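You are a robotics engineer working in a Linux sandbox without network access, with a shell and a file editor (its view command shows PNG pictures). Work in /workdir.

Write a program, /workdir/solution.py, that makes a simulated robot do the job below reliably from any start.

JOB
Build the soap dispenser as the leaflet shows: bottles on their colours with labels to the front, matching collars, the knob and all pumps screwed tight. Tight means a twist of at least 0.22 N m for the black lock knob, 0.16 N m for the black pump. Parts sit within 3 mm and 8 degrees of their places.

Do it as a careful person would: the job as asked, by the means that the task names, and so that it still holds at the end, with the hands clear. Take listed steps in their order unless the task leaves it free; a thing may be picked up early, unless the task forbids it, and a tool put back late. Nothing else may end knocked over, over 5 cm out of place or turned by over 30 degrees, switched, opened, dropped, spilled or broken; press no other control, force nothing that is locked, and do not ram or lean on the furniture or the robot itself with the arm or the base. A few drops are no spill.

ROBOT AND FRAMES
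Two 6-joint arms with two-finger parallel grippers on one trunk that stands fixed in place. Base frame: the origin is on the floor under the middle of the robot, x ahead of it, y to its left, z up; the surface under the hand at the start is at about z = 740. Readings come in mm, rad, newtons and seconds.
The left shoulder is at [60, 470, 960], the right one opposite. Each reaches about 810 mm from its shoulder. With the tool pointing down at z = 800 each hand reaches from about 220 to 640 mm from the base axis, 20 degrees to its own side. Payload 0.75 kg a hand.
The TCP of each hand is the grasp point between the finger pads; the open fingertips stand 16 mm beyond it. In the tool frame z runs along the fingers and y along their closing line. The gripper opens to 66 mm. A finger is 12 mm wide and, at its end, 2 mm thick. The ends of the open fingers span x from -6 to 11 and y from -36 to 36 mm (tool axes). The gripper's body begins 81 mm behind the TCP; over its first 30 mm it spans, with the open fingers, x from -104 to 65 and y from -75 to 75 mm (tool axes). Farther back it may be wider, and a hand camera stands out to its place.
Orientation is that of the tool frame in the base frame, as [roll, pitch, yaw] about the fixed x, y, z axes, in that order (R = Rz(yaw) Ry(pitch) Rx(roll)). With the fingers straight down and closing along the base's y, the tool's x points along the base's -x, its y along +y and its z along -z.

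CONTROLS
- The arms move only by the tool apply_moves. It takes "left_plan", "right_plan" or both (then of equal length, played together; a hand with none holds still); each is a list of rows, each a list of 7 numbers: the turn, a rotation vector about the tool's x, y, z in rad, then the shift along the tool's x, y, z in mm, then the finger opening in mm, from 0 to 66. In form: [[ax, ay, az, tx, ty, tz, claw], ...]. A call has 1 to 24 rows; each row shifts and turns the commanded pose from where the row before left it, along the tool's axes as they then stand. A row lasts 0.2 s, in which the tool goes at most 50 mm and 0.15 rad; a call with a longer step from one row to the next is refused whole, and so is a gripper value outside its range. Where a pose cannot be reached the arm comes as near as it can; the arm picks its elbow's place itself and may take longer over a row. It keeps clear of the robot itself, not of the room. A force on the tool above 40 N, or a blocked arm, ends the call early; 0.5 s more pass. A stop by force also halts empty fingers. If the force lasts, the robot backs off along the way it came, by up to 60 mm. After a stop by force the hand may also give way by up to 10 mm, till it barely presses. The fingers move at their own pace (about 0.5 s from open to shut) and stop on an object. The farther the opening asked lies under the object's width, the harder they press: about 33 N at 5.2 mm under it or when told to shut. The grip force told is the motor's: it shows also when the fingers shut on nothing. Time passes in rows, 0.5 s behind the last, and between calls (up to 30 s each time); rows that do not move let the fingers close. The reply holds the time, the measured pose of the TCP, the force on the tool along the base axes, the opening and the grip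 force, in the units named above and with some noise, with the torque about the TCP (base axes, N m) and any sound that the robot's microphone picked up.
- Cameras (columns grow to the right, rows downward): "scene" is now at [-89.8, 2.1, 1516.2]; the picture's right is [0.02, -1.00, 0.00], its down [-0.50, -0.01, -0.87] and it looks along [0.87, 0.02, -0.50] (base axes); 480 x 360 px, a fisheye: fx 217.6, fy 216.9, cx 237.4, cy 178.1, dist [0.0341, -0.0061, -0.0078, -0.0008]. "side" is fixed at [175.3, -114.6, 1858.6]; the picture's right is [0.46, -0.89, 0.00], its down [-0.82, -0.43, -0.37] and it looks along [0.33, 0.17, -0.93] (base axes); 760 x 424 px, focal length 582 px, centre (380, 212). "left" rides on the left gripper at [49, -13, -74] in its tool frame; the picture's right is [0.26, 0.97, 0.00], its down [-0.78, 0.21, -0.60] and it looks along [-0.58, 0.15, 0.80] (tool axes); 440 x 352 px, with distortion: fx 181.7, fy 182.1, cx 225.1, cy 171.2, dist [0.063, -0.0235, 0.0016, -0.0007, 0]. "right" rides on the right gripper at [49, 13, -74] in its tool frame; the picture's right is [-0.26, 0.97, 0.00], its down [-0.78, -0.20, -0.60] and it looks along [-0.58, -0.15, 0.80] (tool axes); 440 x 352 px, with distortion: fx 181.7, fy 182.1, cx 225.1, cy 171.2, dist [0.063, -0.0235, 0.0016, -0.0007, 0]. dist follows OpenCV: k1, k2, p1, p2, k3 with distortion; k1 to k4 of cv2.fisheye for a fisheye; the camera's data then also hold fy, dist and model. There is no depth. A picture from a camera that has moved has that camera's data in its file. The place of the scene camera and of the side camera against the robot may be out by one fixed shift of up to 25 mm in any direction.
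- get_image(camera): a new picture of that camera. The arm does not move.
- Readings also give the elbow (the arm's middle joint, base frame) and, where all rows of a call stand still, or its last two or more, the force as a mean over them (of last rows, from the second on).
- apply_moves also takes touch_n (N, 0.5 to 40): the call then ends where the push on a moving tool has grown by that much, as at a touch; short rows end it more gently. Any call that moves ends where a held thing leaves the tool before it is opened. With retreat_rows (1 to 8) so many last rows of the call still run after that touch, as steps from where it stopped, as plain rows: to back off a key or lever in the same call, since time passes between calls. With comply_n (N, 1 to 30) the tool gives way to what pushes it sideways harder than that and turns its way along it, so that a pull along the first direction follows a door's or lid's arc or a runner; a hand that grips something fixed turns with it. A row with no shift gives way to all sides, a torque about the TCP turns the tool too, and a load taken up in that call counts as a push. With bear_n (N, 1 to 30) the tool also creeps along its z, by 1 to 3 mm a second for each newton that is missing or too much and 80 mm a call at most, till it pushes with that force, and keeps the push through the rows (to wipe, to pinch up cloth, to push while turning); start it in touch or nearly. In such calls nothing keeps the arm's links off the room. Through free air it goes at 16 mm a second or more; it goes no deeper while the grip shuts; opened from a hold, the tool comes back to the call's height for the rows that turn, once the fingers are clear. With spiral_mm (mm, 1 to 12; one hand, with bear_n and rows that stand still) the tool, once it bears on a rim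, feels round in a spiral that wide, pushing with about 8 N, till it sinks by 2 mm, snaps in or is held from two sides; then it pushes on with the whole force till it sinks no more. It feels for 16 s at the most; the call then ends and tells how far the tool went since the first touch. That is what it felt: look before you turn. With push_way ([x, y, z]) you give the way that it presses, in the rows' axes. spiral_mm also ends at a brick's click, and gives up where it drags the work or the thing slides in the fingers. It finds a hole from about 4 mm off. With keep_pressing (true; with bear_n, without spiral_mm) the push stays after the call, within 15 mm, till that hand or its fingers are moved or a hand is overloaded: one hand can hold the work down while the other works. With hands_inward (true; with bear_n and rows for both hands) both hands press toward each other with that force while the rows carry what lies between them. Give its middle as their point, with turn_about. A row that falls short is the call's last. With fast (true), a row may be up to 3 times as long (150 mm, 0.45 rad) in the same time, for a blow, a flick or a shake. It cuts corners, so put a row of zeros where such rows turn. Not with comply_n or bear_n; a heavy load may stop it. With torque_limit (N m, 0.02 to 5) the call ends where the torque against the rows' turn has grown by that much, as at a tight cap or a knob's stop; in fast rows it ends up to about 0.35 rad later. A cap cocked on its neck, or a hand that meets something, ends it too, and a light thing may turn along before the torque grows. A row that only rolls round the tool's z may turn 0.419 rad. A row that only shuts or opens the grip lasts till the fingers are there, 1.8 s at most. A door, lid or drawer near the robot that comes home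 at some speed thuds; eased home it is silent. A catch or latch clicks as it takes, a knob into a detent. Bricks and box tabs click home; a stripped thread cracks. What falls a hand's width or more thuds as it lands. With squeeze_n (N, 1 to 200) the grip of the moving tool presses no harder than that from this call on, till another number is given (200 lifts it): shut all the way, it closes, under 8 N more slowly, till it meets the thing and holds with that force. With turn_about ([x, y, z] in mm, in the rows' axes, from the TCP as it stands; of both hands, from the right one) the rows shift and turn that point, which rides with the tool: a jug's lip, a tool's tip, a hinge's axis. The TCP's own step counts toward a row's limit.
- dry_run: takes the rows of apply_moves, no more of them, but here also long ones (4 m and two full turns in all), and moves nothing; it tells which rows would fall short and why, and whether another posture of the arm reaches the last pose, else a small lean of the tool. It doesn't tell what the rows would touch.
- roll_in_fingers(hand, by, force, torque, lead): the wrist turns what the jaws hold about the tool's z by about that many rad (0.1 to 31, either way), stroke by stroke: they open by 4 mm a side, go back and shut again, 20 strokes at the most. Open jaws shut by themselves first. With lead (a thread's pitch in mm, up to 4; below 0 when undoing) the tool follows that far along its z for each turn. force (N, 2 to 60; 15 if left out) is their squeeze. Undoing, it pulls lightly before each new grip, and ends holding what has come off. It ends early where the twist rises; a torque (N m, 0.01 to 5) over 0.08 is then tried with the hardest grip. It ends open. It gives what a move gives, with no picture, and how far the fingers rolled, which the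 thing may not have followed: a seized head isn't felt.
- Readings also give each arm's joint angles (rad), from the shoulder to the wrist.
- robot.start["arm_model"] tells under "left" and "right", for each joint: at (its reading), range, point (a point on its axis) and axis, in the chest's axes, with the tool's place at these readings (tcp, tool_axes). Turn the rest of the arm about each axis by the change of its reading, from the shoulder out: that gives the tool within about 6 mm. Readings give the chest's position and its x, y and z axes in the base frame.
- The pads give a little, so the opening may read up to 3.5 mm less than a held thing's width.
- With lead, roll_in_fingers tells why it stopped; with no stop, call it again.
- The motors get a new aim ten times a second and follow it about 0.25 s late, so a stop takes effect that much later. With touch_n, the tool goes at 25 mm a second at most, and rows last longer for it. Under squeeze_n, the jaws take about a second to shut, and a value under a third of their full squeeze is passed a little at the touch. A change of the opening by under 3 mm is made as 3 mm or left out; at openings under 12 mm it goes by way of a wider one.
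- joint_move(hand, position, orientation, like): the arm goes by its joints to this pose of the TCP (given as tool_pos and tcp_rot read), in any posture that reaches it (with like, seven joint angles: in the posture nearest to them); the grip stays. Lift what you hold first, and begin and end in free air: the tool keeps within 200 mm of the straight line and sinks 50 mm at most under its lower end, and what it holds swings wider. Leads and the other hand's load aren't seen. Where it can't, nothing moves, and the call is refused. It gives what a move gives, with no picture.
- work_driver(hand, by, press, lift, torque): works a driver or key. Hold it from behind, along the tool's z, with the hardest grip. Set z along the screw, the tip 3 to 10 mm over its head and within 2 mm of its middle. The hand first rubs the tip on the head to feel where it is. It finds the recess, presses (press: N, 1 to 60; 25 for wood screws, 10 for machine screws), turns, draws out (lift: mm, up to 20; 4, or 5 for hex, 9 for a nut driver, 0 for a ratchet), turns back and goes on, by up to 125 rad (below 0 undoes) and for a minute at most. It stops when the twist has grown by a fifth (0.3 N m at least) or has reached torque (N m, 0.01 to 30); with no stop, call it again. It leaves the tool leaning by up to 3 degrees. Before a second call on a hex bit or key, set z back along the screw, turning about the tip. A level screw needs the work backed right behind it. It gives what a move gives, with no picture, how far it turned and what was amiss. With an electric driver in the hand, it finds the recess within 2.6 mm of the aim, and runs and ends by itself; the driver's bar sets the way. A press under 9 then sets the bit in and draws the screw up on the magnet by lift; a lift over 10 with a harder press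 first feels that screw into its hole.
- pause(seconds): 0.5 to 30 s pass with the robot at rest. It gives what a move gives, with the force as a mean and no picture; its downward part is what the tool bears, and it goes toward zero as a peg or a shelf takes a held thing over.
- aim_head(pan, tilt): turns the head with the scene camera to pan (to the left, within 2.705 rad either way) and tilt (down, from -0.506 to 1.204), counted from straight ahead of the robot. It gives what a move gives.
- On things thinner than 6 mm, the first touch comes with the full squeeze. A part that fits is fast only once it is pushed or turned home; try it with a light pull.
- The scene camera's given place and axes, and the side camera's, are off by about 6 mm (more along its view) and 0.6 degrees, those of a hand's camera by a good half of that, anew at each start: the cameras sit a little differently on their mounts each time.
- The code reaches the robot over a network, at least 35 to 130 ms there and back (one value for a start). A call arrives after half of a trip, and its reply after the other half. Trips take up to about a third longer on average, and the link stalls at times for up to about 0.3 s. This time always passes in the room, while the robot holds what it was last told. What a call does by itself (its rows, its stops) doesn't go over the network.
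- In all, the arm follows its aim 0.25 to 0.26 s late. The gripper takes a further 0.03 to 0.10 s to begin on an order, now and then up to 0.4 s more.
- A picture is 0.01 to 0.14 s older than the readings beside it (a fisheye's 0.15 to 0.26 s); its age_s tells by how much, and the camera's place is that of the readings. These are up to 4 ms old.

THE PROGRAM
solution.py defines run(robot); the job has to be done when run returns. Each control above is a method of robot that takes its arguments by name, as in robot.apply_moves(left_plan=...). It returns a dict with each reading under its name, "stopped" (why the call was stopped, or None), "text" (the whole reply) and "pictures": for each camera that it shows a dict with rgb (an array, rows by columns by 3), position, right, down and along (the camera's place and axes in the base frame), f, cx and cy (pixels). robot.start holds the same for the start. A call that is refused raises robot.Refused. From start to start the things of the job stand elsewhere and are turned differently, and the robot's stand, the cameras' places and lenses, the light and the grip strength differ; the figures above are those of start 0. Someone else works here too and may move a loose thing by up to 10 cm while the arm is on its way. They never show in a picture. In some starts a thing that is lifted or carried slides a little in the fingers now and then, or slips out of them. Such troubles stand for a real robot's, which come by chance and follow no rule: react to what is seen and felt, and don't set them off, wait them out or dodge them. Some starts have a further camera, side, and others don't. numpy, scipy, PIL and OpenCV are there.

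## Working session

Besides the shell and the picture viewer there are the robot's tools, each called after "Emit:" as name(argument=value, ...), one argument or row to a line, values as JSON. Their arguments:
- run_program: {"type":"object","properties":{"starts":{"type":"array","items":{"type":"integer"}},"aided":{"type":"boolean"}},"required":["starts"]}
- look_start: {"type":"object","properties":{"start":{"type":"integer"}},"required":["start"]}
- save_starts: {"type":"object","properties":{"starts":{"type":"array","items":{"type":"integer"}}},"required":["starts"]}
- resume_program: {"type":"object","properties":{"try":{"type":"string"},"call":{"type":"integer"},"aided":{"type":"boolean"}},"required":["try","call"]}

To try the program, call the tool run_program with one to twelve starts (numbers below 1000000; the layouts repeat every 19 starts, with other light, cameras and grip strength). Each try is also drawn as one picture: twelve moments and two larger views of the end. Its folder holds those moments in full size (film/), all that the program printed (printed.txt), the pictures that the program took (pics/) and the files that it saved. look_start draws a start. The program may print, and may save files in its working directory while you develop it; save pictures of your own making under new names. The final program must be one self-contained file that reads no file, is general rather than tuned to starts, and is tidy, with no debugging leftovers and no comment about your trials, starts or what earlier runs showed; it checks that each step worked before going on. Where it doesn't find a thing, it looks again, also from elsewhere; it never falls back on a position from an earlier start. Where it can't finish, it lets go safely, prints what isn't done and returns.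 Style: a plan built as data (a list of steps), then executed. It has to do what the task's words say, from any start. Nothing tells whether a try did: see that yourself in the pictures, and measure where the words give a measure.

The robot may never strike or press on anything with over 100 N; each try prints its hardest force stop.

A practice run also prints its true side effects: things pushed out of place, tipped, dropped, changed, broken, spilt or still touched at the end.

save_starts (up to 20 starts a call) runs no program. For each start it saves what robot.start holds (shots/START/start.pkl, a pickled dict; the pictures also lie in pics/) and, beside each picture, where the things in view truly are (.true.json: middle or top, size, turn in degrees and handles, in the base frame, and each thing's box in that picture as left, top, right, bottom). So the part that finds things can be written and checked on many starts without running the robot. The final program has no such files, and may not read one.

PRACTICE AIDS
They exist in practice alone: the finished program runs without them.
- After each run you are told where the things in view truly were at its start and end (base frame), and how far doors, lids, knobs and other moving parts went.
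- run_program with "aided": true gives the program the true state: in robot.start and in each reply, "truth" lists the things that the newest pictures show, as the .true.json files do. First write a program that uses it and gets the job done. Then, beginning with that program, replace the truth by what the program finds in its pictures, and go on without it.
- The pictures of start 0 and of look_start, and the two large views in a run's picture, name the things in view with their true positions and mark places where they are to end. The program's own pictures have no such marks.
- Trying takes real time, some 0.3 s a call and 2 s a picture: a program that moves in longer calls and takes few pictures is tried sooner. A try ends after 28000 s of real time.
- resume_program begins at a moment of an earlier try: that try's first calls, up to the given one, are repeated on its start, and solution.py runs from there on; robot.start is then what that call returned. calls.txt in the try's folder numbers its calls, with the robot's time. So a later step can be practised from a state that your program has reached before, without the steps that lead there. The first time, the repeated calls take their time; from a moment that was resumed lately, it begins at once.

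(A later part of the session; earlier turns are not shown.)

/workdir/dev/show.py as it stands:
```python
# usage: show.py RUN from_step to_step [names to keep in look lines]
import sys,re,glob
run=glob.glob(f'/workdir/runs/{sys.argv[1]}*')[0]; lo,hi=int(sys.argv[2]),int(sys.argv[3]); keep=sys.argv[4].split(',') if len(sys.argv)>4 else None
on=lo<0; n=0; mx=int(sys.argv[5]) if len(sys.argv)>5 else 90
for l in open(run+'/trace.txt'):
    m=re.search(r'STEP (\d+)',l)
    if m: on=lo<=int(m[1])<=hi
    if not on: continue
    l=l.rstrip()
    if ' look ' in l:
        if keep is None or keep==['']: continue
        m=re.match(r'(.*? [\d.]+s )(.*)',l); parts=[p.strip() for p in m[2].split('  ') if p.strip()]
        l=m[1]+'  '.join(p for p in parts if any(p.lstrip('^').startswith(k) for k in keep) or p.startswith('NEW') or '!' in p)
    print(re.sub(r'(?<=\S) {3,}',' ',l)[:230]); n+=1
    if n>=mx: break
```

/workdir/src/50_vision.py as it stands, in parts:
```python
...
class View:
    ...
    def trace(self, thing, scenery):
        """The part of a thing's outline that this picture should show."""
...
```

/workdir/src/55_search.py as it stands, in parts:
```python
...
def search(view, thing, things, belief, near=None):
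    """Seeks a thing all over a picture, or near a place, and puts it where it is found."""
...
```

```bash
cd /workdir; for r in 032_start76 032_start90 032_start93 032_start94; do echo == $r; grep -n "TROUBLE\|STEP\|END" runs/$r/trace.txt | cut -c1-150 | head -40; done
```

```text
== 032_start76
11:#27 t98 STEP -1
14:#27 t98 STEP 0 stand the orange bottle on its colour
46:#73 t159 STEP 1 stand the green bottle on its colour
77:#120 t215 STEP 2 stand the blue bottle on its colour
97:#152 t262 STEP 3 lay the lock plate over the necks
118:#182 t304  TROUBLE the left arm was stopped on its way
129:#203 t400  TROUBLE the plate is not as it was seen
156:#247 t473  TROUBLE the plate is not where it should be
206:#362 t1045  TROUBLE the plate was not found
257:#479 t1610  TROUBLE the plate was not found
307:#594 t2185  TROUBLE the plate was not found
357:#709 t2760  TROUBLE the plate was not found
407:#825 t3342  TROUBLE the plate was not found
457:#930 t3893  TROUBLE the plate was not found
459:#934 t3904 END
== 032_start90
11:#26 t109 STEP -1
13:#26 t109 STEP 0 stand the blue bottle on its colour
87:#118 t234 STEP 1 stand the green bottle on its colour
105:#148 t270 STEP 2 stand the orange bottle on its colour
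124:#176 t302 STEP 3 lay the lock plate over the necks
145:#203 t339  TROUBLE the plate does not go all the way down
163:#224 t363 STEP 4 set the lock knob on the post
183:#247 t389 STEP 5 screw the lock knob tight
488:#701 t840 STEP 6 put the blue collar on its bottle
518:#746 t919 STEP 7 put the green collar on its bottle
537:#773 t953 STEP 8 put the orange collar on its bottle
555:#801 t986 STEP 9 set a pump into the orange bottle
593:#847 t1042 STEP 10 screw the pump of the orange bottle tight
624:#891 t1109 STEP 11 set a pump into the green bottle
655:#927 t1152 STEP 12 screw the pump of the green bottle tight
679:#961 t1204 STEP 13 set a pump into the blue bottle
710:#993 t1242 STEP 14 screw the pump of the blue bottle tight
735:#1026 t1299 END
== 032_start93
9:#21 t75 STEP -1
11:#21 t75 STEP 0 stand the blue bottle on its colour
31:#45 t104 STEP 1 stand the green bottle on its colour
50:#71 t131 STEP 2 stand the orange bottle on its colour
80:#109 t178 STEP 3 lay the lock plate over the necks
101:#137 t212 STEP 4 set the lock knob on the post
121:#162 t240 STEP 5 screw the lock knob tight
1261:#1553 t1446 STEP 6 put the blue collar on its bottle
1291:#1599 t1514 STEP 7 put the green collar on its bottle
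1311:#1625 t1548 STEP 8 put the orange collar on its bottle
1330:#1648 t1577 STEP 9 set a pump into the orange bottle
1381:#1741 t1721  TROUBLE the fingers missed the pump
1385:#1747 t1732  TROUBLE the pump is not as it was seen
1407:#1775 t1770  TROUBLE the pump slipped out of the fingers
1412:#1782 t1784  TROUBLE the pump is not as it was seen
1423:#1799 t1819  TROUBLE the left arm was stopped on its way
1459:#1845 t1869 STEP 10 screw the pump of the orange bottle tight
1487:#1882 t1924 STEP 11 set a pump into the green bottle
1525:#1930 t1982 STEP 12 screw the pump of the green bottle tight
1660:#2120 t2197 STEP 13 set a pump into the blue bottle
1707:#2184 t2286 STEP 14 screw the pump of the blue bottle tight
1746:#2243 t2366 END
== 032_start94
13:#31 t130 STEP -1
15:#31 t130 STEP 0 stand the orange bottle on its colour
46:#81 t204 STEP 1 stand the green bottle on its colour
78:#126 t270 STEP 2 stand the blue bottle on its colour
110:#167 t328 STEP 3 lay the lock plate over the necks
190:#267 t461 STEP 4 set the lock knob on the post
209:#286 t488 STEP 5 screw the lock knob tight
315:#444 t673 STEP 6 put the orange collar on its bottle
387:#535 t803 STEP 7 put the green collar on its bottle
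415:#573 t852 STEP 8 put the blue collar on its bottle
435:#597 t884 STEP 9 set a pump into the blue bottle
454:#630 t948  TROUBLE the pump slipped out of the fingers
486:#667 t1000 STEP 10 screw the pump of the blue bottle tight
564:#796 t1194 STEP 11 set a pump into the green bottle
594:#830 t1252 STEP 12 screw the pump of the green bottle tight
672:#946 t1406 STEP 13 set a pump into the orange bottle
736:#1081 t1830  TROUBLE the pump was not found
800:#1219 t2257  TROUBLE the pump was not found
864:#1357 t2689  TROUBLE the pump was not found
928:#1495 t3121  TROUBLE the pump was not found
992:#1633 t3553  TROUBLE the pump was not found
1056:#1771 t3974  TROUBLE the pump was not found
1120:#1909 t4368  TROUBLE the pump was not found
1184:#2047 t4759  TROUBLE the pump was not found
1248:#2185 t5165  TROUBLE the pump was not found
1312:#2325 t5593  TROUBLE the pump was not found
1314:#2329 t5599 END
```

```bash
cd /workdir; python3 dev/show.py 032_start90 3 3 plate,stand 80
```

```text
#176 t302 STEP 3 lay the lock plate over the necks
#176 t302  plan plate right h0 cost 1.9 lean 0.55
#180 t314 look r take 0.3s 
#182 t316 look r take 0.8s 
#183 t318 settle [1] True off 0.4 4mrad z 0.1 q3 1.41
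#184 t319 grip [1] 0 -> 31.3 F(-1,-6,4) grip 32.5
#186 t321 look r take 0.3s 
#186 t321  plan plate right h0 cost 0.8 lean 0.55
#188 t324 look r put 0.4s 
#189 t326 settle [1] True off 2.6 9mrad z 6.5 q3 0.75
#190 t326 look r put>aim 0.2s 
#194 t329 settle [4] True off 0.6 6mrad z 5.0 q3 0.76
#195 t330 dip True (0.8,0.3,-0.1) asked 2.5 Fz 0.6
#196 t331 dip False (1.0,0.4,-2.8) asked -8.0 Fz 2.8
#196 t331 lower [2] True (1.0,0.4,-2.8) F(1,1,3) w 31.3
#197 t332 dip True (0.5,0.9,4.9) asked 2.5 Fz 1.5
#198 t333 dip False (0.7,0.5,0.2) asked -8.0 Fz 8.7
#199 t334 dip True (0.6,1.1,2.5) asked 5.2 Fz -2.1
#200 t336 dip False (-2.1,-0.4,-5.1) asked -7.8 Fz 2.1
#200 t336 lower [4] True (-2.1,-0.4,-5.1) F(-4,-5,2) w 31.3
#203 t339 look r put 1.2s ^plat! 0.06/83 (7,2,-8|-1 t1:15)
#203 t339  TROUBLE the plate does not go all the way down
#205 t342 look r recover>recover 1.2s NEW plat grbo 0.00/9 (8,1,0|0)
#207 t344 look r recover>recover 0.5s 
#207 t344  plan plate right h0 cost 1.6 lean 0.79
#209 t346 look r put 0.5s 
#212 t350 settle [3] True off 0.1 5mrad z 11.9 q3 1.00
#213 t350 look r put>aim 0.4s 
#213 t350 settle [0] True off 0.0 5mrad z 11.8 q3 1.00
#214 t352 dip True (1.0,0.3,1.5) asked 2.5 Fz 2.1
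#215 t353 dip False (0.5,0.7,-2.0) asked -8.0 Fz 6.7
#216 t354 dip True (0.0,0.9,0.0) asked 3.0 Fz -5.0
#217 t356 dip False (-1.9,-1.0,-11.7) asked -10.0 Fz 1.4
#217 t356 lower [4] True (-1.9,-1.0,-11.7) F(-3,-4,1) w 31.3
#217 t356 lower [0] True (-0.3,-0.3,-2.8) F(-3,-4,1) w 31.3
#220 t358 look r put 1.3s 
#222 t362 grip [1] 52 -> 52.4 F(2,2,0) grip 0.0
#224 t363 look r put>confirm 0.7s 
#224 t363 put [17] off (-0.8,-0.2,0.1) turn (0.4,-0.0,-0.5)
```

```bash
cd /workdir; python3 dev/show.py 032_start93 9 9 pump,rack,stan 135
```

```text
#1648 t1577 STEP 9 set a pump into the orange bottle
#1648 t1577  plan pump right h1 cost 3.0 lean 0.85
#1651 t1585 look r take 0.6s rack 0.94/65 (-1,-1,0|-1)  stan 0.27/13 (-3,-1,0|-0)  pump 0.87/79 (-1,-0,0|-1)  pump 0.97/51 (-0,-2,-0|-0 t2:0)
#1653 t1588 look r take 0.3s rack 0.98/50 (-1,-1,0|-1)  pump 0.93/81 (-1,0,0|-1)  pump 0.89/19 (-1,-2,-0|-0 t2:0)
#1655 t1590 settle [2] True off 0.0 12mrad z -1.2 q3 1.51
#1656 t1591 grip [1] 0 -> 31.9 F(2,0,0) grip 32.9
#1658 t1594 look r take 0.7s rack 0.95/37 (-4,-1,1|-1)  stan 0.25/26 (-3,-1,-0|-0)  ^pump 0.74/109 (-3,-3,-1|-1 t3:2)  pump 0.99/72 (-3,-1,-0|-0 t2:0)
#1658 t1594  plan pump right h1 cost 2.3 lean 0.90
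#1660 t1599  SPOUT turned 45.0
#1660 t1599 look r put 0.3s ^pump 0.77/108 (4,5,-1|-45 t4:3)
#1666 t1611 settle [6] False off 49.6 27mrad z -43.0 q3 0.32
#1667 t1611 look r put>aim 0.3s ^pump 0.71/113 (-2,8,0|-46 t5:4)
#1673 t1621 settle [6] False off 49.6 11mrad z -37.3 q3 0.31
#1674 t1621 look r put>aim 0.2s ^pump 0.72/111 (-1,8,0|-46 t4:4)
#1680 t1631 settle [6] False off 55.5 27mrad z -24.3 q3 0.35
#1681 t1631 look r put>aim 0.2s ^pump 0.73/113 (-2,7,-0|-46 t4:3)
#1683 t1634 >> put>aim>settle right hand out of reach, approached as far as the arm can: row 5 (row 5: the arm is stretched; short by 5.0 mm and 0.017 rad)
#1683 t1634 settle [2] False off 49.0 11mrad z -30.9 q3 0.24
#1683 t1634 lower [0] True (-3.6,-2.9,-31.0) F(0,1,-4) w 31.9
#1689 t1642 settle [6] False off 43.2 51mrad z -47.0 q3 0.39
#1690 t1642 look r put>aim 0.8s ^pump 0.74/86 (1,8,1|-47 t9:8)
#1696 t1654 settle [6] False off 66.9 66mrad z -56.5 q3 0.28
#1697 t1654 look r put>aim 0.3s stan 0.77/27 (-3,-0,-0|-0)  ^pump 0.73/115 (-1,9,-1|-48 t10:8)
#1703 t1665 settle [6] False off 55.7 31mrad z -36.3 q3 0.36
#1704 t1665 look r put>aim 1.6s stan 0.20/20 (-3,-0,-0|-0)  ^pump 0.70/115 (-1,8,0|-48 t5:4)
#1710 t1677 settle [6] False off 60.1 51mrad z -37.0 q3 0.31
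#1710 t1677 lower [0] True (-4.9,-4.4,-41.2) F(-4,-4,0) w 31.9
#1716 t1685 >> put>aim>settle right hand out of reach, approached as far as the arm can: row 4 (row 4: joint 2 at its end (1 is at the shoulder); short by 8.0 mm and 0.035 rad)
#1716 t1685 settle [6] False off 52.9 37mrad z -21.4 q3 0.39
#1717 t1685 look r put>aim 0.7s ^pump 0.65/115 (-1,8,-0|-48 t4:2)
#1718 t1687 >> put>aim>settle right hand out of reach, approached as far as the arm can: row 2 (row 2: joint 2 at its end (1 is at the shoulder); short by 31.0 mm and 0.07 rad) | stops so far: 1, the hardest at 50 N | stopped in r
#1718 t1687 settle [1] False off 54.3 39mrad z -16.6 q3 0.42
#1719 t1687 look r put>aim 0.2s ^pump 0.70/116 (-1,8,-1|-49 t4:2)
#1720 t1688 >> put>aim>settle right hand out of reach, approached as far as the arm can: row 2 (row 2: joint 2 at its end (1 is at the shoulder); short by 11.0 mm and 0.017 rad) | stops so far: 1, the hardest at 50 N
#1720 t1688 settle [1] False off 53.9 48mrad z -20.6 q3 0.36
#1721 t1688 look r put>aim 0.7s ^pump 0.65/116 (-1,8,0|-49 t4:3)
#1722 t1690 >> put>aim>settle right hand out of reach, approached as far as the arm can: row 2 (row 2: joint 2 at its end (1 is at the shoulder); short by 35.0 mm and 0.087 rad) | stops so far: 2, the hardest at 50 N | stopped in 
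#1722 t1690 settle [1] False off 54.1 49mrad z -19.6 q3 0.43
#1722 t1690 lower [0] True (-2.1,-1.8,-19.6) F(2,0,4) w 31.9
#1723 t1690 look r put 0.3s ^pump 0.61/114 (-1,7,-1|-49 t4:2)
#1725 t1693 grip [1] 48 -> 47.3 F(-8,-10,28) grip 0.2
#1727 t1694 look r put>confirm 1.6s stan 0.29/30 (-2,-1,-0|0)  pump 0.00/17 (10,35,88|-0 t0:93)
#1729 t1699 look r put>confirm 1.2s stan 0.87/22 (-3,-1,-0|0)  pump! 0.00/73 (10,35,88|-0 t0:93)
#1731 t1702 look r put>confirm 2.3s pump! 0.00/60 (10,35,88|-0 t0:93)
#1733 t1709 look r put>confirm 3.0s NEW pump rack 0.93/122 (-4,-0,1|-1)  stan 0.76/86 (-2,-0,-0|-0)  pump 0.85/93 (-1,1,-0|0 t93:93)  pump 0.83/101 (-2,-1,-0|-0 t2:0)
#1733 t1709 put [75] off (49.6,-19.8,-112.1) turn (66.4,69.2,-44.6)
#1733 t1709  plan pump right h1 cost 2.1 lean 1.00
#1735 t1715 look r take 0.2s rack 0.85/244 (-4,-0,1|-1)  pump 0.72/54 (-2,-1,0|-0 t91:90)  pump 0.87/104 (-2,-0,-0|-0)
#1737 t1717 look r take 0.7s rack 0.83/234 (-7,9,1|1)  pump 0.78/67 (-2,1,-0|-0 t91:90)  pump 0.85/114 (-8,9,0|2)
#1740 t1720 settle [3] True off 0.9 18mrad z -0.3 q3 1.64
#1741 t1721 grip [1] 0 -> 0.0 F(-1,-1,-0) grip 24.8
#1741 t1721  TROUBLE the fingers missed the pump
#1743 t1723 grip [1] 24.0 -> 24.1 F(-1,-0,-1) grip 0.0
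#1744 t1725  plan pump right h1 cost 2.1 lean -1.00
#1747 t1732 look r take 1.3s pump 0.76/66 (-3,4,-0|-0 t91:90)  rack 0.95/160 (-5,9,1|1)  pump 0.85/93 (-7,7,0|6)
#1747 t1732  TROUBLE the pump is not as it was seen
#1749 t1735 grip [1] 48 -> 48.1 F(1,2,-0) grip 0.1
#1750 t1736  plan pump right h1 cost 2.1 lean 1.00
#1753 t1743 look r take 0.2s rack 0.96/255 (-6,10,0|1)  pump 0.82/25 (-3,7,0|-0 t91:90)  pump 0.88/82 (-8,8,-0|6)
#1755 t1745 look r take 0.2s rack 0.92/179 (-6,11,0|1)  pump 0.79/102 (-8,9,0|5)
#1756 t1746 settle [1] True off 0.7 6mrad z -1.4 q3 1.90
#1757 t1748 grip [1] 0 -> 31.6 F(-3,-2,2) grip 33.5
#1759 t1750 look r take 0.2s rack 1.00/35 (-7,11,0|1)  ^pump 0.83/104 (-9,11,0|2)
#1759 t1750  plan pump right h1 cost 1.1 lean 1.01
#1761 t1754 look r put 0.2s ^pump 0.94/82 (-14,11,-1|1)
#1763 t1756 settle [2] True off 1.3 7mrad z 11.8 q3 0.81
#1764 t1756 look r put>aim 0.2s ^pump 0.94/83 (-14,11,-1|2 t1:2)
#1764 t1756 settle [0] True off 1.3 8mrad z 11.8 q3 0.81
#1765 t1758 dip True (-0.7,0.8,3.1) asked 2.5 Fz 0.8
#1766 t1759 dip False (-0.2,1.1,-4.3) asked -8.0 Fz 2.1
#1766 t1759 lower [2] True (-0.2,1.1,-4.3) F(1,1,2) w 31.6
#1768 t1762 >> put>aim>settle heard: thud | stops so far: 2, the hardest at 50 N | stopped in row 6 (right hand): the held thing left the tool; the commanded pose is now the measured one
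#1768 t1762 settle [2] False off 8.1 25mrad z -30.7 q3 0.97
#1769 t1762 look r put>aim 1.1s ^pump 0.02/27 (0,20,90|0 t3:93)
#1771 t1766 settle [2] True off 1.3 3mrad z 5.5 q3 0.88
#1772 t1766 look r put>aim 1.2s ^pump! 0.10/37 (-2,39,124|0 t0:93)
#1775 t1770 settle [3] True off 1.9 17mrad z 7.0 q3 0.89
#1775 t1770  TROUBLE the pump slipped out of the fingers
#1777 t1771 grip [1] 24.0 -> 24.1 F(-3,-6,-2) grip 0.0
#1778 t1773  plan pump right h2 cost 11.5 lean -1.57 via [ 380. -200.]
#1780 t1781 look r take 0.2s rack 0.91/118 (-6,10,0|1)  pump 0.63/130 (-4,9,1|-0 t91:90)
#1782 t1784 look r take 2.7s pump! 0.01/129 (-23,2,5|-0 t91:82)  rack 0.68/77 (-6,10,0|1)
#1782 t1784  TROUBLE the pump is not as it was seen
#1784 t1788 grip [1] 26 -> 26.1 F(-5,-3,22) grip 3.8
#1788 t1797 look l seek 3.1s NEW pump orbo 0.98/100 (-3,1,0|1)  stan 0.76/57 (-5,1,0|-1)  pump 0.79/70 (0,2,-2|-0 t92:93)  pump 0.97/82 (-6,-2,4|-0 t92:90)
#1788 t1797  plan pump left h1 cost 1.6 lean 1.00
#1791 t1807 look l take 0.3s stan 0.60/103 (-4,1,0|-0)  pump 0.86/117 (-0,2,-1|0 t93:93)  pump 0.67/12 (-5,-2,3|-0 t92:90)
#1793 t1810 look l take 0.7s stan 0.49/58 (-4,0,0|-0)  pump 0.66/126 (-0,1,-1|0 t93:93)
#1795 t1812 settle [2] True off 0.4 9mrad z -1.8 q3 1.45
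#1796 t1814 grip [1] 0 -> 31.3 F(-0,-0,0) grip 33.0
#1798 t1816 look l take 1.2s stan 0.61/57 (-4,0,0|-0)  ^pump 0.51/100 (3,-1,18|0 t95:70)
#1798 t1816  plan pump left h1 cost 0.0 lean 1.06
#1799 t1819 >> put>travel stops so far: 3, the hardest at 50 N | stopped in row 5 (left hand): the force on the tool passed its limit at 40 N (the readings are from after the stop); the commanded pose is now the measured one
#1799 t1819  TROUBLE the left arm was stopped on its way
#1801 t1821 look l recover>recover 0.9s stan 0.60/81 (-4,0,0|-0)  ^pump 0.90/103 (-2,0,-1|0 t54:54)  pump 1.00/21 (-4,-2,3|-0 t92:90)
#1803 t1824 look l recover>recover 0.4s rack 0.96/30  stan 0.54/68 (-4,0,0|-0)  ^pump 0.93/99 (-2,-0,-2|-0 t53:53)  pump 1.00/20 (-3,-1,1|-0 t92:90)
#1803 t1824  plan pump left h1 cost 0.0 lean 0.43
#1806 t1831 look l put 0.3s rack 1.00/58  ^pump 0.90/95 (-1,-1,-1|-0)
#1808 t1834 settle [2] True off 1.3 8mrad z 9.7 q3 0.92
#1809 t1834 look l put>aim 0.3s rack 0.99/56  ^pump 0.89/100 (-2,-0,-1|-1)
#1811 t1836 settle [2] True off 1.3 4mrad z 9.1 q3 0.92
#1812 t1837 dip True (2.0,-0.7,5.8) asked 2.5 Fz 0.1
#1813 t1837 dip True (1.4,-0.1,4.3) asked 2.5 Fz 1.3
#1814 t1839 dip False (-1.9,1.9,-12.1) asked -8.0 Fz -2.8
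#1814 t1839 lower [3] True (-1.9,1.9,-12.1) F(-8,8,-3) w 31.3
#1815 t1840 settle [1] True off 1.9 5mrad z 7.1 q3 1.09
#1816 t1840 look l put>aim 0.3s ^pump 0.93/84 (-1,-1,-1|-1)
#1818 t1842 settle [2] True off 1.0 4mrad z 6.5 q3 1.09
#1819 t1843 dip True (0.6,-0.8,2.5) asked 2.5 Fz 1.7
#1820 t1844 dip False (-0.8,1.1,-8.1) asked -8.0 Fz 1.2
#1820 t1844 lower [2] True (-0.8,1.1,-8.1) F(-2,2,1) w 31.3
#1822 t1846 settle [2] True off 1.0 6mrad z 5.1 q3 1.14
#1823 t1846 look l put>aim 0.3s stan 0.23/19 (-4,0,-0|-0)  ^pump 0.95/68 (-2,-1,-0|-1)
#1829 t1851 settle [6] False off 2.5 12mrad z 6.6 q3 1.14
#1830 t1852 dip True (-0.1,0.3,1.6) asked 2.5 Fz -0.9
#1831 t1853 dip False (0.1,0.5,-0.6) asked -8.0 Fz 5.8
#1832 t1854 dip True (0.7,-1.1,2.8) asked 4.4 Fz -2.0
#1833 t1856 dip False (-1.8,-0.7,-0.5) asked -8.6 Fz 5.6
#1834 t1857 dip True (-2.8,-0.9,3.5) asked 4.5 Fz -3.3
#1835 t1858 dip False (1.7,0.2,-0.5) asked -8.5 Fz 4.8
#1836 t1860 dip True (1.2,0.4,7.2) asked 4.5 Fz -3.7
#1837 t1861 dip False (1.7,-0.2,-0.4) asked -8.5 Fz 5.0
#1838 t1862 dip True (0.4,0.2,1.5) asked 4.6 Fz -4.1
#1839 t1864 dip False (-2.1,-0.9,-5.1) asked -8.4 Fz 0.3
#1839 t1864 lower [10] True (-2.1,-0.9,-5.1) F(-3,3,0) w 31.3
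#1841 t1865 look l put 0.3s stan 0.17/27 (-4,-1,-0|-0)  ^pump 0.97/68 (-2,0,-1|-1)
#1843 t1867 grip [1] 48 -> 48.4 F(1,-0,-0) grip 0.0
#1845 t1869 look l put>confirm 0.3s stan 0.14/32 (-4,-1,-0|-0)  pump 0.93/84 (-2,-1,-1|-1)
#1845 t1869 put [42] off (0.1,0.1,-0.4) turn (0.1,0.1,0.6)
```

```bash
cd /workdir; cat dev/snap.py | head -60; python3 - <<'E'
import re,glob,collections,numpy as np
S=collections.defaultdict(list)
for run in sorted(glob.glob('runs/03[12]_*')+glob.glob('runs/030_*')):
    try: L=open(run+'/trace.txt').read().split('\n')
    except: continue
    for l in L:
        if ' look ' not in l: continue
        m=re.search(r'\^(\w+)(!?) ([\d.]+)/(\d+)( \([^)]*\))?',l)
        if m: S[m[1]].append((float(m[3]),int(m[4]),m[2],m[5],run[5:],l.split()[0],l.split()[4]))
for k,v in S.items():
    a=np.array([x[:2] for x in v]); print(k,len(v),np.percentile(a[:,0],[0,5,25,50]).round(2),np.percentile(a[:,1],[0,5,25,50]))
    for x in v:
        if x[0]<0.65 : print('    ',x)
E
```

```text
# ---- development harness
import pickle as _pk, io as _io, time as _tm, traceback as _tb, os as _os
_G=globals()
_NAMES={'dispenser stand':'stand','orange shampoo bottle':'orange bottle','green conditioner bottle':'green bottle','blue shower gel bottle':'blue bottle','lock plate':'plate','black lock knob':'knob','black pump':'pump','oak plate rest':'rest','oak pump rack':'rack'}
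def _table():
    t={k:v for k,v in _G.items() if isinstance(v,type) and not k.startswith('_') and k not in('Rotation',)}
    t.update({'S'+k:v for k,v in SHAPES.items()}); t.update({'L'+k:v for k,v in LABELLED.items()}); return t
View.__getstate__=lambda s:{k:v for k,v in s.__dict__.items() if k not in('light','contrast','likeness','lens')}|{'lens':{k:v for k,v in s.lens.items() if k!='rgb'}}
Link.__getstate__=lambda s:{'readings':{k:v for k,v in s.readings.items() if k not in('pictures','truth')}}
def dump_state(obj,path):
    ids={id(v):k for k,v in _table().items()}
    class P(_pk.Pickler):
        def persistent_id(s,o): return ids.get(id(o))
    with open(path,'wb') as f: P(f).dump(obj)
def load_state(path):
    t=_table()
    class U(_pk.Unpickler):
        def persistent_load(s,k): return t[k]
    return U(open(path,'rb')).load()
def short(k): return k[:2]+k.split()[-1][:2] if ' ' in k else k[:4]
def centre_of(t):
    off={'plate':[0,21.5,2],'pump':[0,-9,-25],'stand':[0,0,64],'rack':[0,0,54],'leaflet':[0,0,132],'knob':[0,0,9],'rest':[0,0,7]}.get(t.kind,[0,0,63.5 if 'bottle' in t.kind else 4.5])
    return apply(t.pose(),off)
def error_of(t,truth):
    c=centre_of(t); ts=[x for x in truth if _NAMES.get(x['name'],x['name'])==t.kind]
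    if not ts: return None
    x=min(ts,key=lambda x:norm(x['centre']-c)); per={'rack':180,'knob':1e-9}.get(t.kind,1e-9 if 'collar' in t.kind else 90 if 'bottle' in t.kind and len(t.shape.solids)==3 else 360)
    return c-x['centre'],((np.degrees(heading(t.pose()))-x['yaw']+per/2)%per-per/2)*(x['tilt']<20),x
def tell(cell,seen,truth):
    out=[]
    for t,(m,n) in seen.items():
        e=error_of(t,truth) if truth else None; tilt=np.degrees(np.arccos(min(1,t.pose()[2,2])))
        s=f"{'^' if isinstance(t.carrier,Calibration) else ''}{short(t.kind)}{'!' if t.astray else ''} {m:.2f}/{n}"
        if e: s+=f" ({e[0][0]:.0f},{e[0][1]:.0f},{e[0][2]:.0f}|{e[1]:.0f}"+(f" t{tilt:.0f}:{e[2]['tilt']}" if max(tilt,e[2]['tilt'])>1.5 else '')+')'
        out.append(s)
    return '  '.join(out)
orbo 76 [0.6  0.74 0.86 0.92] [ 98.   101.75 108.75 125.5 ]
     (0.63, 198, '', ' (4,-1,-0|-0)', '031_start84', '#116', 'put')
     (0.6, 162, '', ' (0,4,-0|2)', '032_start76', '#41', 'put')
     (0.63, 162, '', ' (0,4,-1|1)', '032_start76', '#43', 'put')
pump 212 [0.   0.61 0.8  0.87] [16.   47.55 68.   80.5 ]
     (0.12, 16, '', ' (-47,-45,-0|-103 t3:0)', '031_start76', '#699', 'put>aim')
     (0.05, 25, '', ' (-30,-44,46|-103)', '031_start76', '#704', 'put>aim')
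     (0.0, 26, '', ' (-14,-62,46|-115)', '031_start76', '#707', 'put>aim')
     (0.61, 50, '', ' (5,1,0|0 t87:88)', '031_start76', '#722', 'put')
     (0.59, 51, '', ' (6,2,0|0 t87:88)', '031_start76', '#724', 'put')
     (0.57, 117, '', ' (13,-0,-0|-0 t87:87)', '031_start85', '#513', 'put')
     (0.61, 114, '', ' (-1,7,-1|-49 t4:2)', '032_start93', '#1723', 'put')
     (0.02, 27, '', ' (0,20,90|0 t3:93)', '032_start93', '#1769', 'put>aim')
     (0.1, 37, '!', ' (-2,39,124|0 t0:93)', '032_start93', '#1772', 'put>aim')
     (0.51, 100, '', ' (3,-1,18|0 t95:70)', '032_start93', '#1798', 'take')
     (0.0, 75, '!', ' (3,-39,41|0 t12:177)', '032_start94', '#617', 'put>aim')
     (0.0, 54, '!', ' (18,-24,102|0 t4:180)', '032_start94', '#624', 'put>aim')
blbo 76 [0.67 0.72 0.82 0.88] [106.   108.75 117.   126.  ]
grbo 63 [0.7  0.71 0.86 0.92] [ 78.   98.3 111.  136. ]
plat 129 [0.04 0.1  0.62 0.73] [  9.   39.8  94.  111. ]
     (0.07, 33, '!', ' (5,-1,-6|0 t1:2)', '031_start84', '#144', 'put')
     (0.39, 83, '!', ' (4,2,1|-1 t1:5)', '031_start90', '#269', 'put>aim')
     (0.6, 94, '', ' (4,1,-1|-0 t1:2)', '031_start90', '#278', 'put>aim')
     (0.48, 97, '!', ' (5,1,-2|-1 t0:9)', '031_start90', '#300', 'put>aim')
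     (0.1, 50, '!', ' (6,1,-2|0 t5:13)', '031_start90', '#307', 'put')
     (0.55, 105, '', ' (11,7,-2|-1 t7:12)', '031_start90', '#311', 'recover>recover')
     (0.56, 110, '', ' (11,7,-1|-0 t0:8)', '031_start90', '#313', 'put')
     (0.5, 111, '', ' (12,7,-1|-0 t0:8)', '031_start90', '#316', 'put>aim')
     (0.57, 107, '', ' (11,7,1|0 t3:8)', '031_start90', '#322', 'put>aim')
     (0.61, 92, '', ' (11,7,1|-0 t1:10)', '031_start90', '#324', 'put>aim')
     (0.11, 61, '!', ' (11,7,5|1 t2:0)', '031_start90', '#334', 'put')
     (0.12, 132, '!', ' (11,7,4|0 t1:2)', '031_start90', '#336', 'recover>recover')
     (0.07, 81, '!', ' (10,7,4|-0 t0:2)', '031_start90', '#338', 'recover>recover')
     (0.09, 85, '!', ' (5,3,-5|-1 t2:12)', '031_start90', '#388', 'put')
     (0.55, 100, '', ' (4,2,-1|2 t5:9)', '031_start90', '#425', 'put>aim')
     (0.55, 100, '', ' (4,2,-0|1 t1:3)', '031_start90', '#427', 'put>aim')
     (0.42, 96, '!', ' (3,2,0|2 t2:4)', '031_start90', '#436', 'put>aim')
     (0.39, 95, '!', ' (3,2,-0|1 t0:2)', '031_start90', '#438', 'put>aim')
     (0.5, 98, '!', ' (3,2,-0|1 t1:4)', '031_start90', '#444', 'put>aim')
     (0.63, 11, '', ' (4,2,5|1 t1:9)', '031_start90', '#456', 'put')
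     (0.04, 82, '!', ' (3,1,3|3 t1:10)', '031_start90', '#466', 'put>aim')
     (0.07, 78, '!', ' (4,1,4|2 t1:10)', '031_start90', '#473', 'put>aim')
     (0.61, 83, '', ' (-0,-3,-1|-1)', '031_start93', '#143', 'put')
     (0.6, 57, '', ' (5,2,-1|0)', '031_start94', '#191', 'put')
     (0.64, 29, '', ' (-5,-1,-4|2 t49:11)', '032_start76', '#223', 'take')
     (0.42, 9, '', ' (-0,1,-5|0 t1:59)', '032_start76', '#225', 'put')
     (0.38, 10, '', ' (-1,2,-6|0 t1:59)', '032_start76', '#229', 'put>aim')
     (0.49, 10, '', ' (1,2,-6|0 t1:61)', '032_start76', '#237', 'put')
     (0.06, 83, '!', ' (7,2,-8|-1 t1:15)', '032_start90', '#203', 'put')
     (0.56, 77, '', ' (7,1,1|1)', '032_start90', '#220', 'put')
     (0.52, 87, '', ' (-0,-1,-0|-0)', '032_start93', '#133', 'put')
     (0.58, 180, '', ' (2,-2,-0|0)', '032_start94', '#202', 'put')
     (0.59, 182, '', ' (3,-2,0|0)', '032_start94', '#203', 'put>aim')
     (0.61, 183, '', ' (3,-1,-1|-0)', '032_start94', '#249', 'put>aim')
     (0.62, 105, '', ' (4,1,-1|-0)', '032_start94', '#263', 'put')
knob 65 [0.51 0.63 0.78 0.9 ] [26.  26.4 30.  32. ]
     (0.6, 33, '', ' (1,4,0|0 t5:7)', '031_start76', '#251', 'recover>recover')
     (0.63, 30, '', ' (-2,-2,-2|0 t1:3)', '031_start79', '#177', 'put')
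     (0.51, 29, '', ' (12,-1,-2|0 t3:0)', '031_start85', '#196', 'put')
     (0.55, 29, '', ' (5,-1,1|0)', '031_start94', '#213', 'take')
orco 46 [0.55 0.81 0.93 0.97] [20.   21.25 47.75 54.  ]
     (0.57, 22, '', ' (5,5,0|0 t2:1)', '031_start76', '#495', 'put')
     (0.55, 22, '', ' (5,3,1|0)', '031_start94', '#746', 'put')
grco 36 [0.28 0.47 0.7  0.85] [21.   21.   40.75 52.  ]
     (0.28, 21, '', ' (3,5,0|-0)', '031_start76', '#525', 'put')
     (0.53, 21, '', ' (-4,-2,-0|0)', '031_start79', '#326', 'put')
     (0.56, 22, '', ' (5,-0,-0|0)', '031_start84', '#299', 'put')
     (0.61, 22, '', ' (12,-1,0|0)', '031_start85', '#325', 'put')
     (0.49, 21, '', ' (1,-2,-1|-0)', '031_start93', '#655', 'put')
     (0.48, 22, '', ' (5,2,0|0)', '031_start94', '#773', 'put')
     (0.46, 21, '', ' (7,2,-1|0)', '032_start90', '#769', 'put')
     (0.55, 21, '', ' (-0,-1,-1|0)', '032_start93', '#1621', 'put')
     (0.47, 21, '', ' (5,2,-1|-0)', '032_start94', '#569', 'put')
blco 45 [0.42 0.69 0.87 0.91] [20.  20.2 52.  58. ]
     (0.42, 20, '', ' (3,-0,-1|-0 t3:2)', '031_start84', '#272', 'put')
     (0.61, 22, '', ' (3,3,-0|0)', '032_start94', '#593', 'put')
```

```bash
cd /workdir; python3 dev/show.py 032_start94 3 3 plat,stan 100 | cut -c1-170
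```

```text
#167 t328 STEP 3 lay the lock plate over the necks
#167 t328  plan plate left h0 cost 8.9 lean 0.20 via [298.  -1.]
#169 t331 look l take 0.7s stan 0.71/56 (6,1,-1|-0)  plat 0.70/258 (4,1,-1|1)
#171 t334 look l take 1.2s stan 0.69/62 (6,1,-1|-0)  plat 0.70/167 (3,1,-1|0)
#174 t338 settle [3] True off 1.1 8mrad z -0.2 q3 1.19
#175 t339 grip [1] 0 -> 31.4 F(0,-2,0) grip 22.9
#177 t341 look l take 0.3s stan 0.79/37 (6,1,-1|-0)  ^plat 0.74/136 (3,0,-0|0)
#177 t341  plan plate left h0 cost 8.6 lean 0.20 via [298.  -1.]
#180 t350 look l put 0.2s ^plat 0.80/136 (3,-1,1|1)
#183 t353 look l put 0.2s ^plat 0.77/126 (3,-2,-0|0 t6:8)
#185 t355 grip [1] 52 -> 52.4 F(-0,1,0) grip 0.1
#187 t357 look l put>confirm 0.5s plat 0.85/243 (3,-1,-1|0)
#187 t357 put [10] off (1.8,-2.0,0.0) turn (0.0,0.0,0.2)
#187 t357  plan plate right h1 cost 3.9 lean 0.45
#191 t369 look r take 0.2s stan 0.99/13 (6,1,-1|-0)  plat 0.77/223 (3,-1,-1|0)
#193 t371 look r take 0.7s plat 0.75/201 (5,-7,-1|1)
#197 t376 settle [4] True off 0.7 11mrad z 1.3 q3 1.67
#198 t377 grip [1] 0 -> 53.8 F(-1,1,0) grip 22.3
#200 t379 look r take 0.5s ^plat 0.67/181 (5,-10,-0|1 t2:1)
#200 t379  plan plate right h1 cost 0.0 lean 0.46
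#202 t383 look r put 0.6s ^plat 0.58/180 (2,-2,-0|0)
#202 t383 settle [0] True off 3.5 25mrad z 9.3 q3 0.96
#203 t383 look r put>aim 0.5s ^plat 0.59/182 (3,-2,0|0)
#209 t389 settle [6] False off 0.3 16mrad z 5.7 q3 0.99
#210 t390 dip True (-1.3,-0.1,-0.2) asked 2.5 Fz -1.9
#211 t390 dip False (-0.3,0.6,-1.8) asked -8.0 Fz 5.0
#212 t392 dip True (1.2,1.5,-1.3) asked 3.2 Fz -3.2
#213 t393 dip False (-0.5,-0.5,-1.7) asked -9.8 Fz 0.5
#214 t394 dip True (-2.0,-1.6,0.5) asked 3.3 Fz -4.2
#215 t396 dip False (0.4,-1.4,2.5) asked -9.7 Fz -2.6
#216 t397 dip True (0.4,0.1,8.8) asked 7.5 Fz -1.8
#217 t398 dip False (2.5,-0.1,8.7) asked -5.5 Fz -0.3
#218 t400 dip True (4.5,-1.2,14.6) asked 13.7 Fz -1.6
#219 t402 dip False (-2.2,1.2,12.9) asked 0.7 Fz -1.1
#220 t403 dip True (-2.7,1.3,18.7) asked 17.9 Fz -3.2
#221 t404 dip False (1.8,2.6,19.7) asked 4.9 Fz 1.2
#222 t406 dip True (1.2,3.0,20.6) asked 24.7 Fz -3.8
#223 t407 dip False (0.2,4.2,20.0) asked 11.7 Fz -1.8
#224 t408 dip True (1.2,4.7,28.8) asked 25.0 Fz -1.8
#225 t410 dip False (0.7,0.7,26.9) asked 12.0 Fz 1.6
#226 t411 dip True (-0.4,0.2,27.2) asked 31.9 Fz -3.8
#227 t413 dip False (3.4,5.0,35.6) asked 18.9 Fz -0.6
#228 t414 dip True (5.0,5.4,45.2) asked 40.6 Fz -3.1
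#229 t416 dip False (0.3,3.9,42.1) asked 27.6 Fz -0.7
#230 t417 dip True (-0.4,3.7,42.7) asked 47.1 Fz -6.0
#231 t418 dip False (4.6,2.2,42.8) asked 34.1 Fz -0.2
#232 t420 dip True (5.0,2.3,50.5) asked 47.8 Fz -4.8
#233 t421 dip False (4.1,5.4,52.1) asked 34.8 Fz -1.3
#234 t422 dip True (4.0,6.2,55.6) asked 57.1 Fz -3.6
#235 t424 dip False (1.5,3.5,56.8) asked 44.1 Fz -0.5
#236 t425 dip True (2.6,4.4,64.5) asked 61.8 Fz -0.9
#237 t427 dip False (5.6,2.9,61.8) asked 48.8 Fz -0.3
#238 t428 dip True (4.8,2.6,65.3) asked 66.8 Fz -3.9
#239 t429 dip False (2.2,4.9,61.7) asked 53.8 Fz -2.7
#240 t430 dip True (1.9,5.1,68.8) asked 66.7 Fz -2.8
#241 t432 dip False (1.7,1.4,64.9) asked 53.7 Fz -0.4
#242 t433 dip True (1.7,1.3,64.9) asked 69.9 Fz -4.7
#243 t435 dip False (6.3,5.4,69.8) asked 56.9 Fz 2.4
#244 t436 dip True (5.7,5.3,74.9) asked 74.8 Fz -2.8
#245 t437 dip False (1.8,4.2,70.2) asked 61.8 Fz -1.0
#245 t437 lower [36] False (1.8,4.2,70.2) F(-0,-0,-1) w 53.6
#248 t441 settle [2] True off 0.4 6mrad z 7.2 q3 1.02
#249 t441 look r put>aim 0.3s ^plat 0.61/183 (3,-1,-1|-0)
#250 t443 settle [1] True off 0.3 3mrad z 7.7 q3 1.02
#251 t444 dip True (1.8,0.9,5.8) asked 2.5 Fz 0.6
#252 t444 dip True (0.9,0.2,-0.0) asked 2.5 Fz 0.1
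#253 t445 dip False (1.3,0.4,-0.1) asked -8.0 Fz 4.6
#254 t446 dip True (1.5,0.4,1.1) asked 4.9 Fz -2.8
#255 t448 dip False (-0.3,1.1,-2.9) asked -8.1 Fz 3.7
#255 t448 lower [5] True (-0.3,1.1,-2.9) F(-8,-6,4) w 53.5
#256 t449 dip True (0.8,0.5,6.1) asked 2.5 Fz 3.5
#257 t450 dip True (1.3,1.2,6.2) asked 2.5 Fz 5.2
#258 t451 dip False (1.2,0.5,0.7) asked -8.0 Fz 11.8
#259 t452 dip True (-0.4,-0.8,1.6) asked 5.7 Fz -3.6
#260 t454 dip False (-0.1,-0.8,-8.7) asked -7.3 Fz 3.1
#260 t454 lower [5] True (-0.1,-0.8,-8.7) F(-2,-1,3) w 53.5
#263 t457 look r put 0.3s ^plat 0.62/105 (4,1,-1|-0)
#265 t459 grip [1] 66.0 -> 65.9 F(-3,-3,-0) grip 0.1
#267 t461 look r put>confirm 0.4s plat 0.62/146 (5,0,-0|-0)
#267 t461 put [67] off (0.6,-0.1,0.8) turn (-0.3,-0.3,0.7)
```

```bash
cd /workdir; python3 dev/show.py 032_start94 6 6 orco,stan,orbo 100 | cut -c1-170;  python3 dev/show.py 032_start94 9 9 pump,stan,rack 40 | cut -c1-200
```

```text
#444 t673 STEP 6 put the orange collar on its bottle
#444 t673  plan orange collar left h0 cost 4.5 lean 0.20 via [380. 0.]
#447 t687 look l take 0.3s orco 0.72/86 (3,5,1|-0)
#449 t689 look l take 0.2s orco 0.92/83 (3,4,1|-0)
#450 t691 settle [1] True off 0.5 5mrad z -1.3 q3 1.96
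#451 t692 grip [1] 0 -> 38.9 F(0,1,5) grip 23.2
#453 t694 look l take 0.2s ^orco 1.00/67 (2,2,-1|-0)
#453 t694  plan orange collar left h0 cost 4.8 lean 0.18 via [380. 0.]
#455 t700 look l put 0.2s orbo 0.93/30 (5,-1,-0|-0)  stan 0.92/12 (5,-2,-1|0)  ^orco 0.97/66 (2,0,-1|0)
#457 t702 look l put 0.3s orbo 0.85/24 (6,-1,-0|-0)  stan 0.99/16 (5,-2,-1|0)  ^orco 0.98/66 (2,1,-1|-0)
#459 t704 grip [1] 60 -> 60.1 F(2,-4,3) grip 0.1
#461 t706 look l put>confirm 0.3s orbo 0.85/52 (6,-1,-0|-0)  stan 0.76/47 (5,-2,-1|0)  orco 0.88/86 (3,0,0|0)
#461 t706 put [8] off (1.1,-1.3,-0.0) turn (0.0,-0.0,0.1)
#461 t706  plan orange collar right h0 cost 1.0 lean 0.20
#464 t717 look r take 0.3s orbo 0.92/26 (5,-1,-0|-1)  stan 0.63/56 (5,-1,-1|0)  orco 0.80/85 (4,0,0|-0)
#466 t720 look r take 0.2s stan 0.69/16 (5,-2,-1|0)  orco 0.95/84 (4,-0,0|0)
#468 t722 settle [2] True off 0.6 4mrad z 0.1 q3 1.20
#469 t724 grip [1] 0 -> 38.1 F(-5,-6,0) grip 22.8
#471 t725 look r take 0.6s stan 0.05/34 (5,-2,-1|0)  ^orco 1.00/71 (4,-1,-1|-0)
#471 t725  plan orange collar right h0 cost 0.0 lean 0.19
#473 t729 look r put 0.4s orbo 0.77/70 (5,-1,0|-0)  stan 0.73/22 (5,-1,-0|0)  ^orco 0.98/64 (6,-1,-1|-0)
#476 t732 settle [3] True off 1.0 9mrad z 6.3 q3 0.99
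#477 t732 look r put>aim 0.4s orbo 0.76/89 (5,-2,0|-0)  stan 0.67/24 (5,-1,-0|0)  ^orco 0.98/64 (6,-0,-1|0)
#483 t737 settle [6] False off 0.9 9mrad z 7.8 q3 0.99
#484 t738 dip True (0.1,1.6,7.1) asked 2.5 Fz 0.7
#485 t739 dip True (0.1,0.2,3.5) asked 2.5 Fz 1.2
#486 t740 dip False (-0.4,-0.5,-0.7) asked -8.0 Fz 7.5
#487 t742 dip True (-1.2,-0.7,-0.4) asked 4.3 Fz 0.0
#488 t743 dip False (-0.7,-0.5,-1.9) asked -8.7 Fz 0.0
#489 t744 dip True (-1.3,-0.6,-0.7) asked 3.1 Fz -0.6
#490 t746 dip False (-0.1,-1.9,-1.9) asked -9.9 Fz 1.6
#491 t747 dip True (-0.9,-2.0,-0.2) asked 3.1 Fz -2.7
#492 t748 dip False (-0.6,0.3,-0.1) asked -9.9 Fz 0.3
#493 t749 dip True (0.4,1.2,6.0) asked 4.9 Fz -1.7
#494 t751 dip False (-0.7,-1.9,2.6) asked -8.1 Fz -0.7
#495 t752 dip True (-0.4,-1.5,7.1) asked 7.6 Fz -3.6
#496 t754 dip False (1.6,0.3,6.3) asked -5.4 Fz -0.8
#497 t755 dip True (1.7,0.1,10.0) asked 11.3 Fz -3.7
#498 t756 dip False (0.2,3.0,8.9) asked -1.7 Fz -1.0
#499 t758 dip True (1.2,3.5,15.2) asked 13.9 Fz -2.7
#500 t759 dip False (1.1,-2.7,13.7) asked 0.9 Fz 2.6
#501 t760 dip True (1.8,-2.2,20.4) asked 18.7 Fz -1.2
#502 t762 dip False (2.1,1.3,18.3) asked 5.7 Fz 2.0
#503 t763 dip True (0.3,-0.1,19.8) asked 23.3 Fz -3.5
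#504 t765 dip False (1.5,3.3,22.7) asked 10.3 Fz 0.5
#505 t766 dip True (1.8,3.6,27.9) asked 27.7 Fz -2.3
#506 t768 dip False (5.5,-0.7,26.6) asked 14.7 Fz -0.2
#507 t769 dip True (6.0,-0.3,33.7) asked 31.6 Fz -0.8
#508 t770 dip False (2.5,6.4,32.4) asked 18.6 Fz 0.9
#509 t772 dip True (3.2,6.9,36.6) asked 37.4 Fz -2.3
#510 t773 dip False (2.1,-0.0,36.4) asked 24.4 Fz -0.2
#511 t774 dip True (2.4,0.3,41.5) asked 41.4 Fz -3.6
#512 t776 dip False (5.0,2.4,41.2) asked 28.4 Fz -1.2
#513 t777 dip True (3.9,1.7,45.0) asked 46.2 Fz -4.5
#514 t779 dip False (3.1,6.2,46.6) asked 33.2 Fz -1.4
#515 t780 dip True (3.4,6.5,50.5) asked 51.6 Fz -4.1
#516 t782 dip False (5.4,-0.4,51.5) asked 38.6 Fz 1.1
#517 t782 dip True (6.2,-0.0,61.3) asked 56.5 Fz 1.2
#518 t784 dip False (4.7,4.2,55.6) asked 43.5 Fz 0.5
#519 t786 dip True (3.2,2.9,56.6) asked 60.6 Fz -3.4
#520 t787 dip False (1.8,4.6,58.1) asked 47.6 Fz 0.3
#520 t787 lower [37] False (1.8,4.6,58.1) F(1,0,0) w 38.1
#523 t791 settle [2] True off 1.0 5mrad z 9.1 q3 0.98
#524 t791 look r put>aim 0.3s orbo 0.86/88 (6,-1,0|0)  stan 0.63/25 (5,-1,-0|0)  ^orco 1.00/66 (5,-1,-1|0 t2:2)
#526 t793 settle [2] True off 0.2 19mrad z 8.8 q3 0.98
#527 t794 dip True (-0.7,0.7,3.9) asked 2.5 Fz -0.2
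#528 t796 dip False (0.1,-0.5,-4.7) asked -8.0 Fz 0.0
#528 t796 lower [2] True (0.1,-0.5,-4.7) F(-3,-2,0) w 38.1
#531 t799 look r put 0.2s orbo 0.94/96 (6,-1,0|0)  stan 0.57/17 (4,-1,-0|0)  ^orco 0.92/25 (6,-1,-1|-0)
#533 t801 grip [1] 60 -> 60.1 F(-0,0,-0) grip 0.0
#535 t803 look r put>confirm 0.4s orbo 0.95/90 (6,-1,0|0)  stan 0.52/18 (5,-1,-0|0)  orco 0.92/38 (6,-1,-0|-0)
#535 t803 put [64] off (0.6,-1.0,0.4) turn (0.1,0.1,-0.0)
#597 t884 STEP 9 set a pump into the blue bottle
#597 t884  plan pump right h1 cost 3.8 lean 0.85
#600 t895 look r take 0.3s rack 0.87/63 (8,1,0|0)  stan 0.77/53 (4,0,-0|1)  pump 0.90/92 (6,2,-0|-0 t2:0)  pump 1.00/47 (6,1,-0|1)
#602 t898 look r take 0.3s rack 0.90/36 (7,1,0|0)  stan 0.91/51 (4,0,-0|1)  pump 0.79/87 (5,1,-0|1 t2:0)  pump 0.98/19 (6,1,-0|1)
#603 t899 settle [1] True off 0.6 15mrad z -0.7 q3 1.18
#604 t900 grip [1] 0 -> 32.1 F(-3,0,5) grip 23.0
#606 t903 look r take 0.4s rack 0.96/34 (5,1,0|0)  stan 0.83/39 (5,0,-0|1)  ^pump 0.90/94 (5,2,-0|1 t3:2)  pump 0.89/67 (5,2,-0|3)
#606 t903  plan pump right h1 cost 2.4 lean 0.85
#608 t908  SPOUT turned 50.0
#608 t908 look r put 0.2s ^pump 0.98/74 (13,4,1|-49 t3:0)
#610 t914 >> put>aim>settle right hand out of reach, approached as far as the arm can: row 3 (row 3: the arm is stretched; short by 8.0 mm and 0.017 rad)
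#610 t914 settle [2] False off 47.3 2mrad z -8.6 q3 0.26
#611 t914 look r put>aim 0.2s ^pump 0.77/105 (5,9,-1|-49 t2:4)
#616 t923 >> put>aim>settle stopped in row 6 (right hand): the held thing left the tool; the commanded pose is now the measured one
#616 t923 settle [5] False off 71.0 84mrad z -82.8 q3 0.40
#617 t923 look r put>aim 1.2s ^pump! 0.00/75 (3,-39,41|0 t12:177)
#623 t937 settle [6] False off 52.6 23mrad z -23.6 q3 0.32
#624 t937 look r put>aim 0.8s ^pump! 0.00/54 (18,-24,102|0 t4:180)
#630 t948 settle [6] False off 52.0 21mrad z -33.6 q3 0.29
#630 t948  TROUBLE the pump slipped out of the fingers
#632 t950 grip [1] 24.0 -> 23.9 F(-5,-3,-0) grip 0.0
#633 t951  plan pump right h1 cost 3.6 lean -1.00
#635 t959 look r take 0.3s rack 1.00/102 (5,2,0|0)  stan 0.65/37 (5,-0,-0|1)  pump 0.86/86 (5,2,-0|3)
#637 t962 look r take 0.2s rack 0.99/76 (5,2,0|0)  pump 0.90/75 (5,2,-0|3)
#639 t964 settle [2] True off 0.2 8mrad z 0.3 q3 1.40
#640 t965 grip [1] 0 -> 31.4 F(-2,0,1) grip 22.7
#642 t968 look r take 0.2s rack 0.98/48 (5,2,0|0)  stan 0.81/22 (5,-0,-0|1)  ^pump 0.85/69 (5,2,0|1)
#642 t968  plan pump right h1 cost 2.7 lean -0.99
#644 t972 look r put 1.6s stan 0.00/21 (5,-0,-0|1)  pump! 0.12/47 (18,-20,-104|0 t0:180)  ^pump 0.95/69 (3,2,-1|0 t2:2)
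#645 t975 settle [1] True off 3.1 9mrad z 4.4 q3 0.69
#646 t975 look r put>aim 1.4s stan 0.03/21 (5,-1,-0|1)  pump! 0.10/45 (18,-20,-104|0 t0:180)  ^pump 0.94/69 (4,2,-1|0)
#647 t977 settle [1] True off 0.4 4mrad z 6.4 q3 0.70
#648 t978 dip True (-0.2,-0.6,6.0) asked 2.5 Fz -2.4
#649 t979 dip True (0.1,0.5,4.7) asked 2.5 Fz 1.9
#650 t980 dip False (-2.0,-1.9,-6.5) asked -8.0 Fz 0.1
#650 t980 lower [3] True (-2.0,-1.9,-6.5) F(-6,-8,0) w 31.4
#652 t983 settle [2] True off 0.9 9mrad z 4.0 q3 0.83
#653 t983 look r put>aim 1.7s pump! 0.49/39 (14,-14,-104|0 t0:180)  ^pump 0.88/51 (4,2,-1|1)
#654 t985 settle [1] True off 0.5 9mrad z 3.9 q3 0.83
#655 t987 dip False (-0.0,-0.6,-4.7) asked -8.0 Fz 0.7
```

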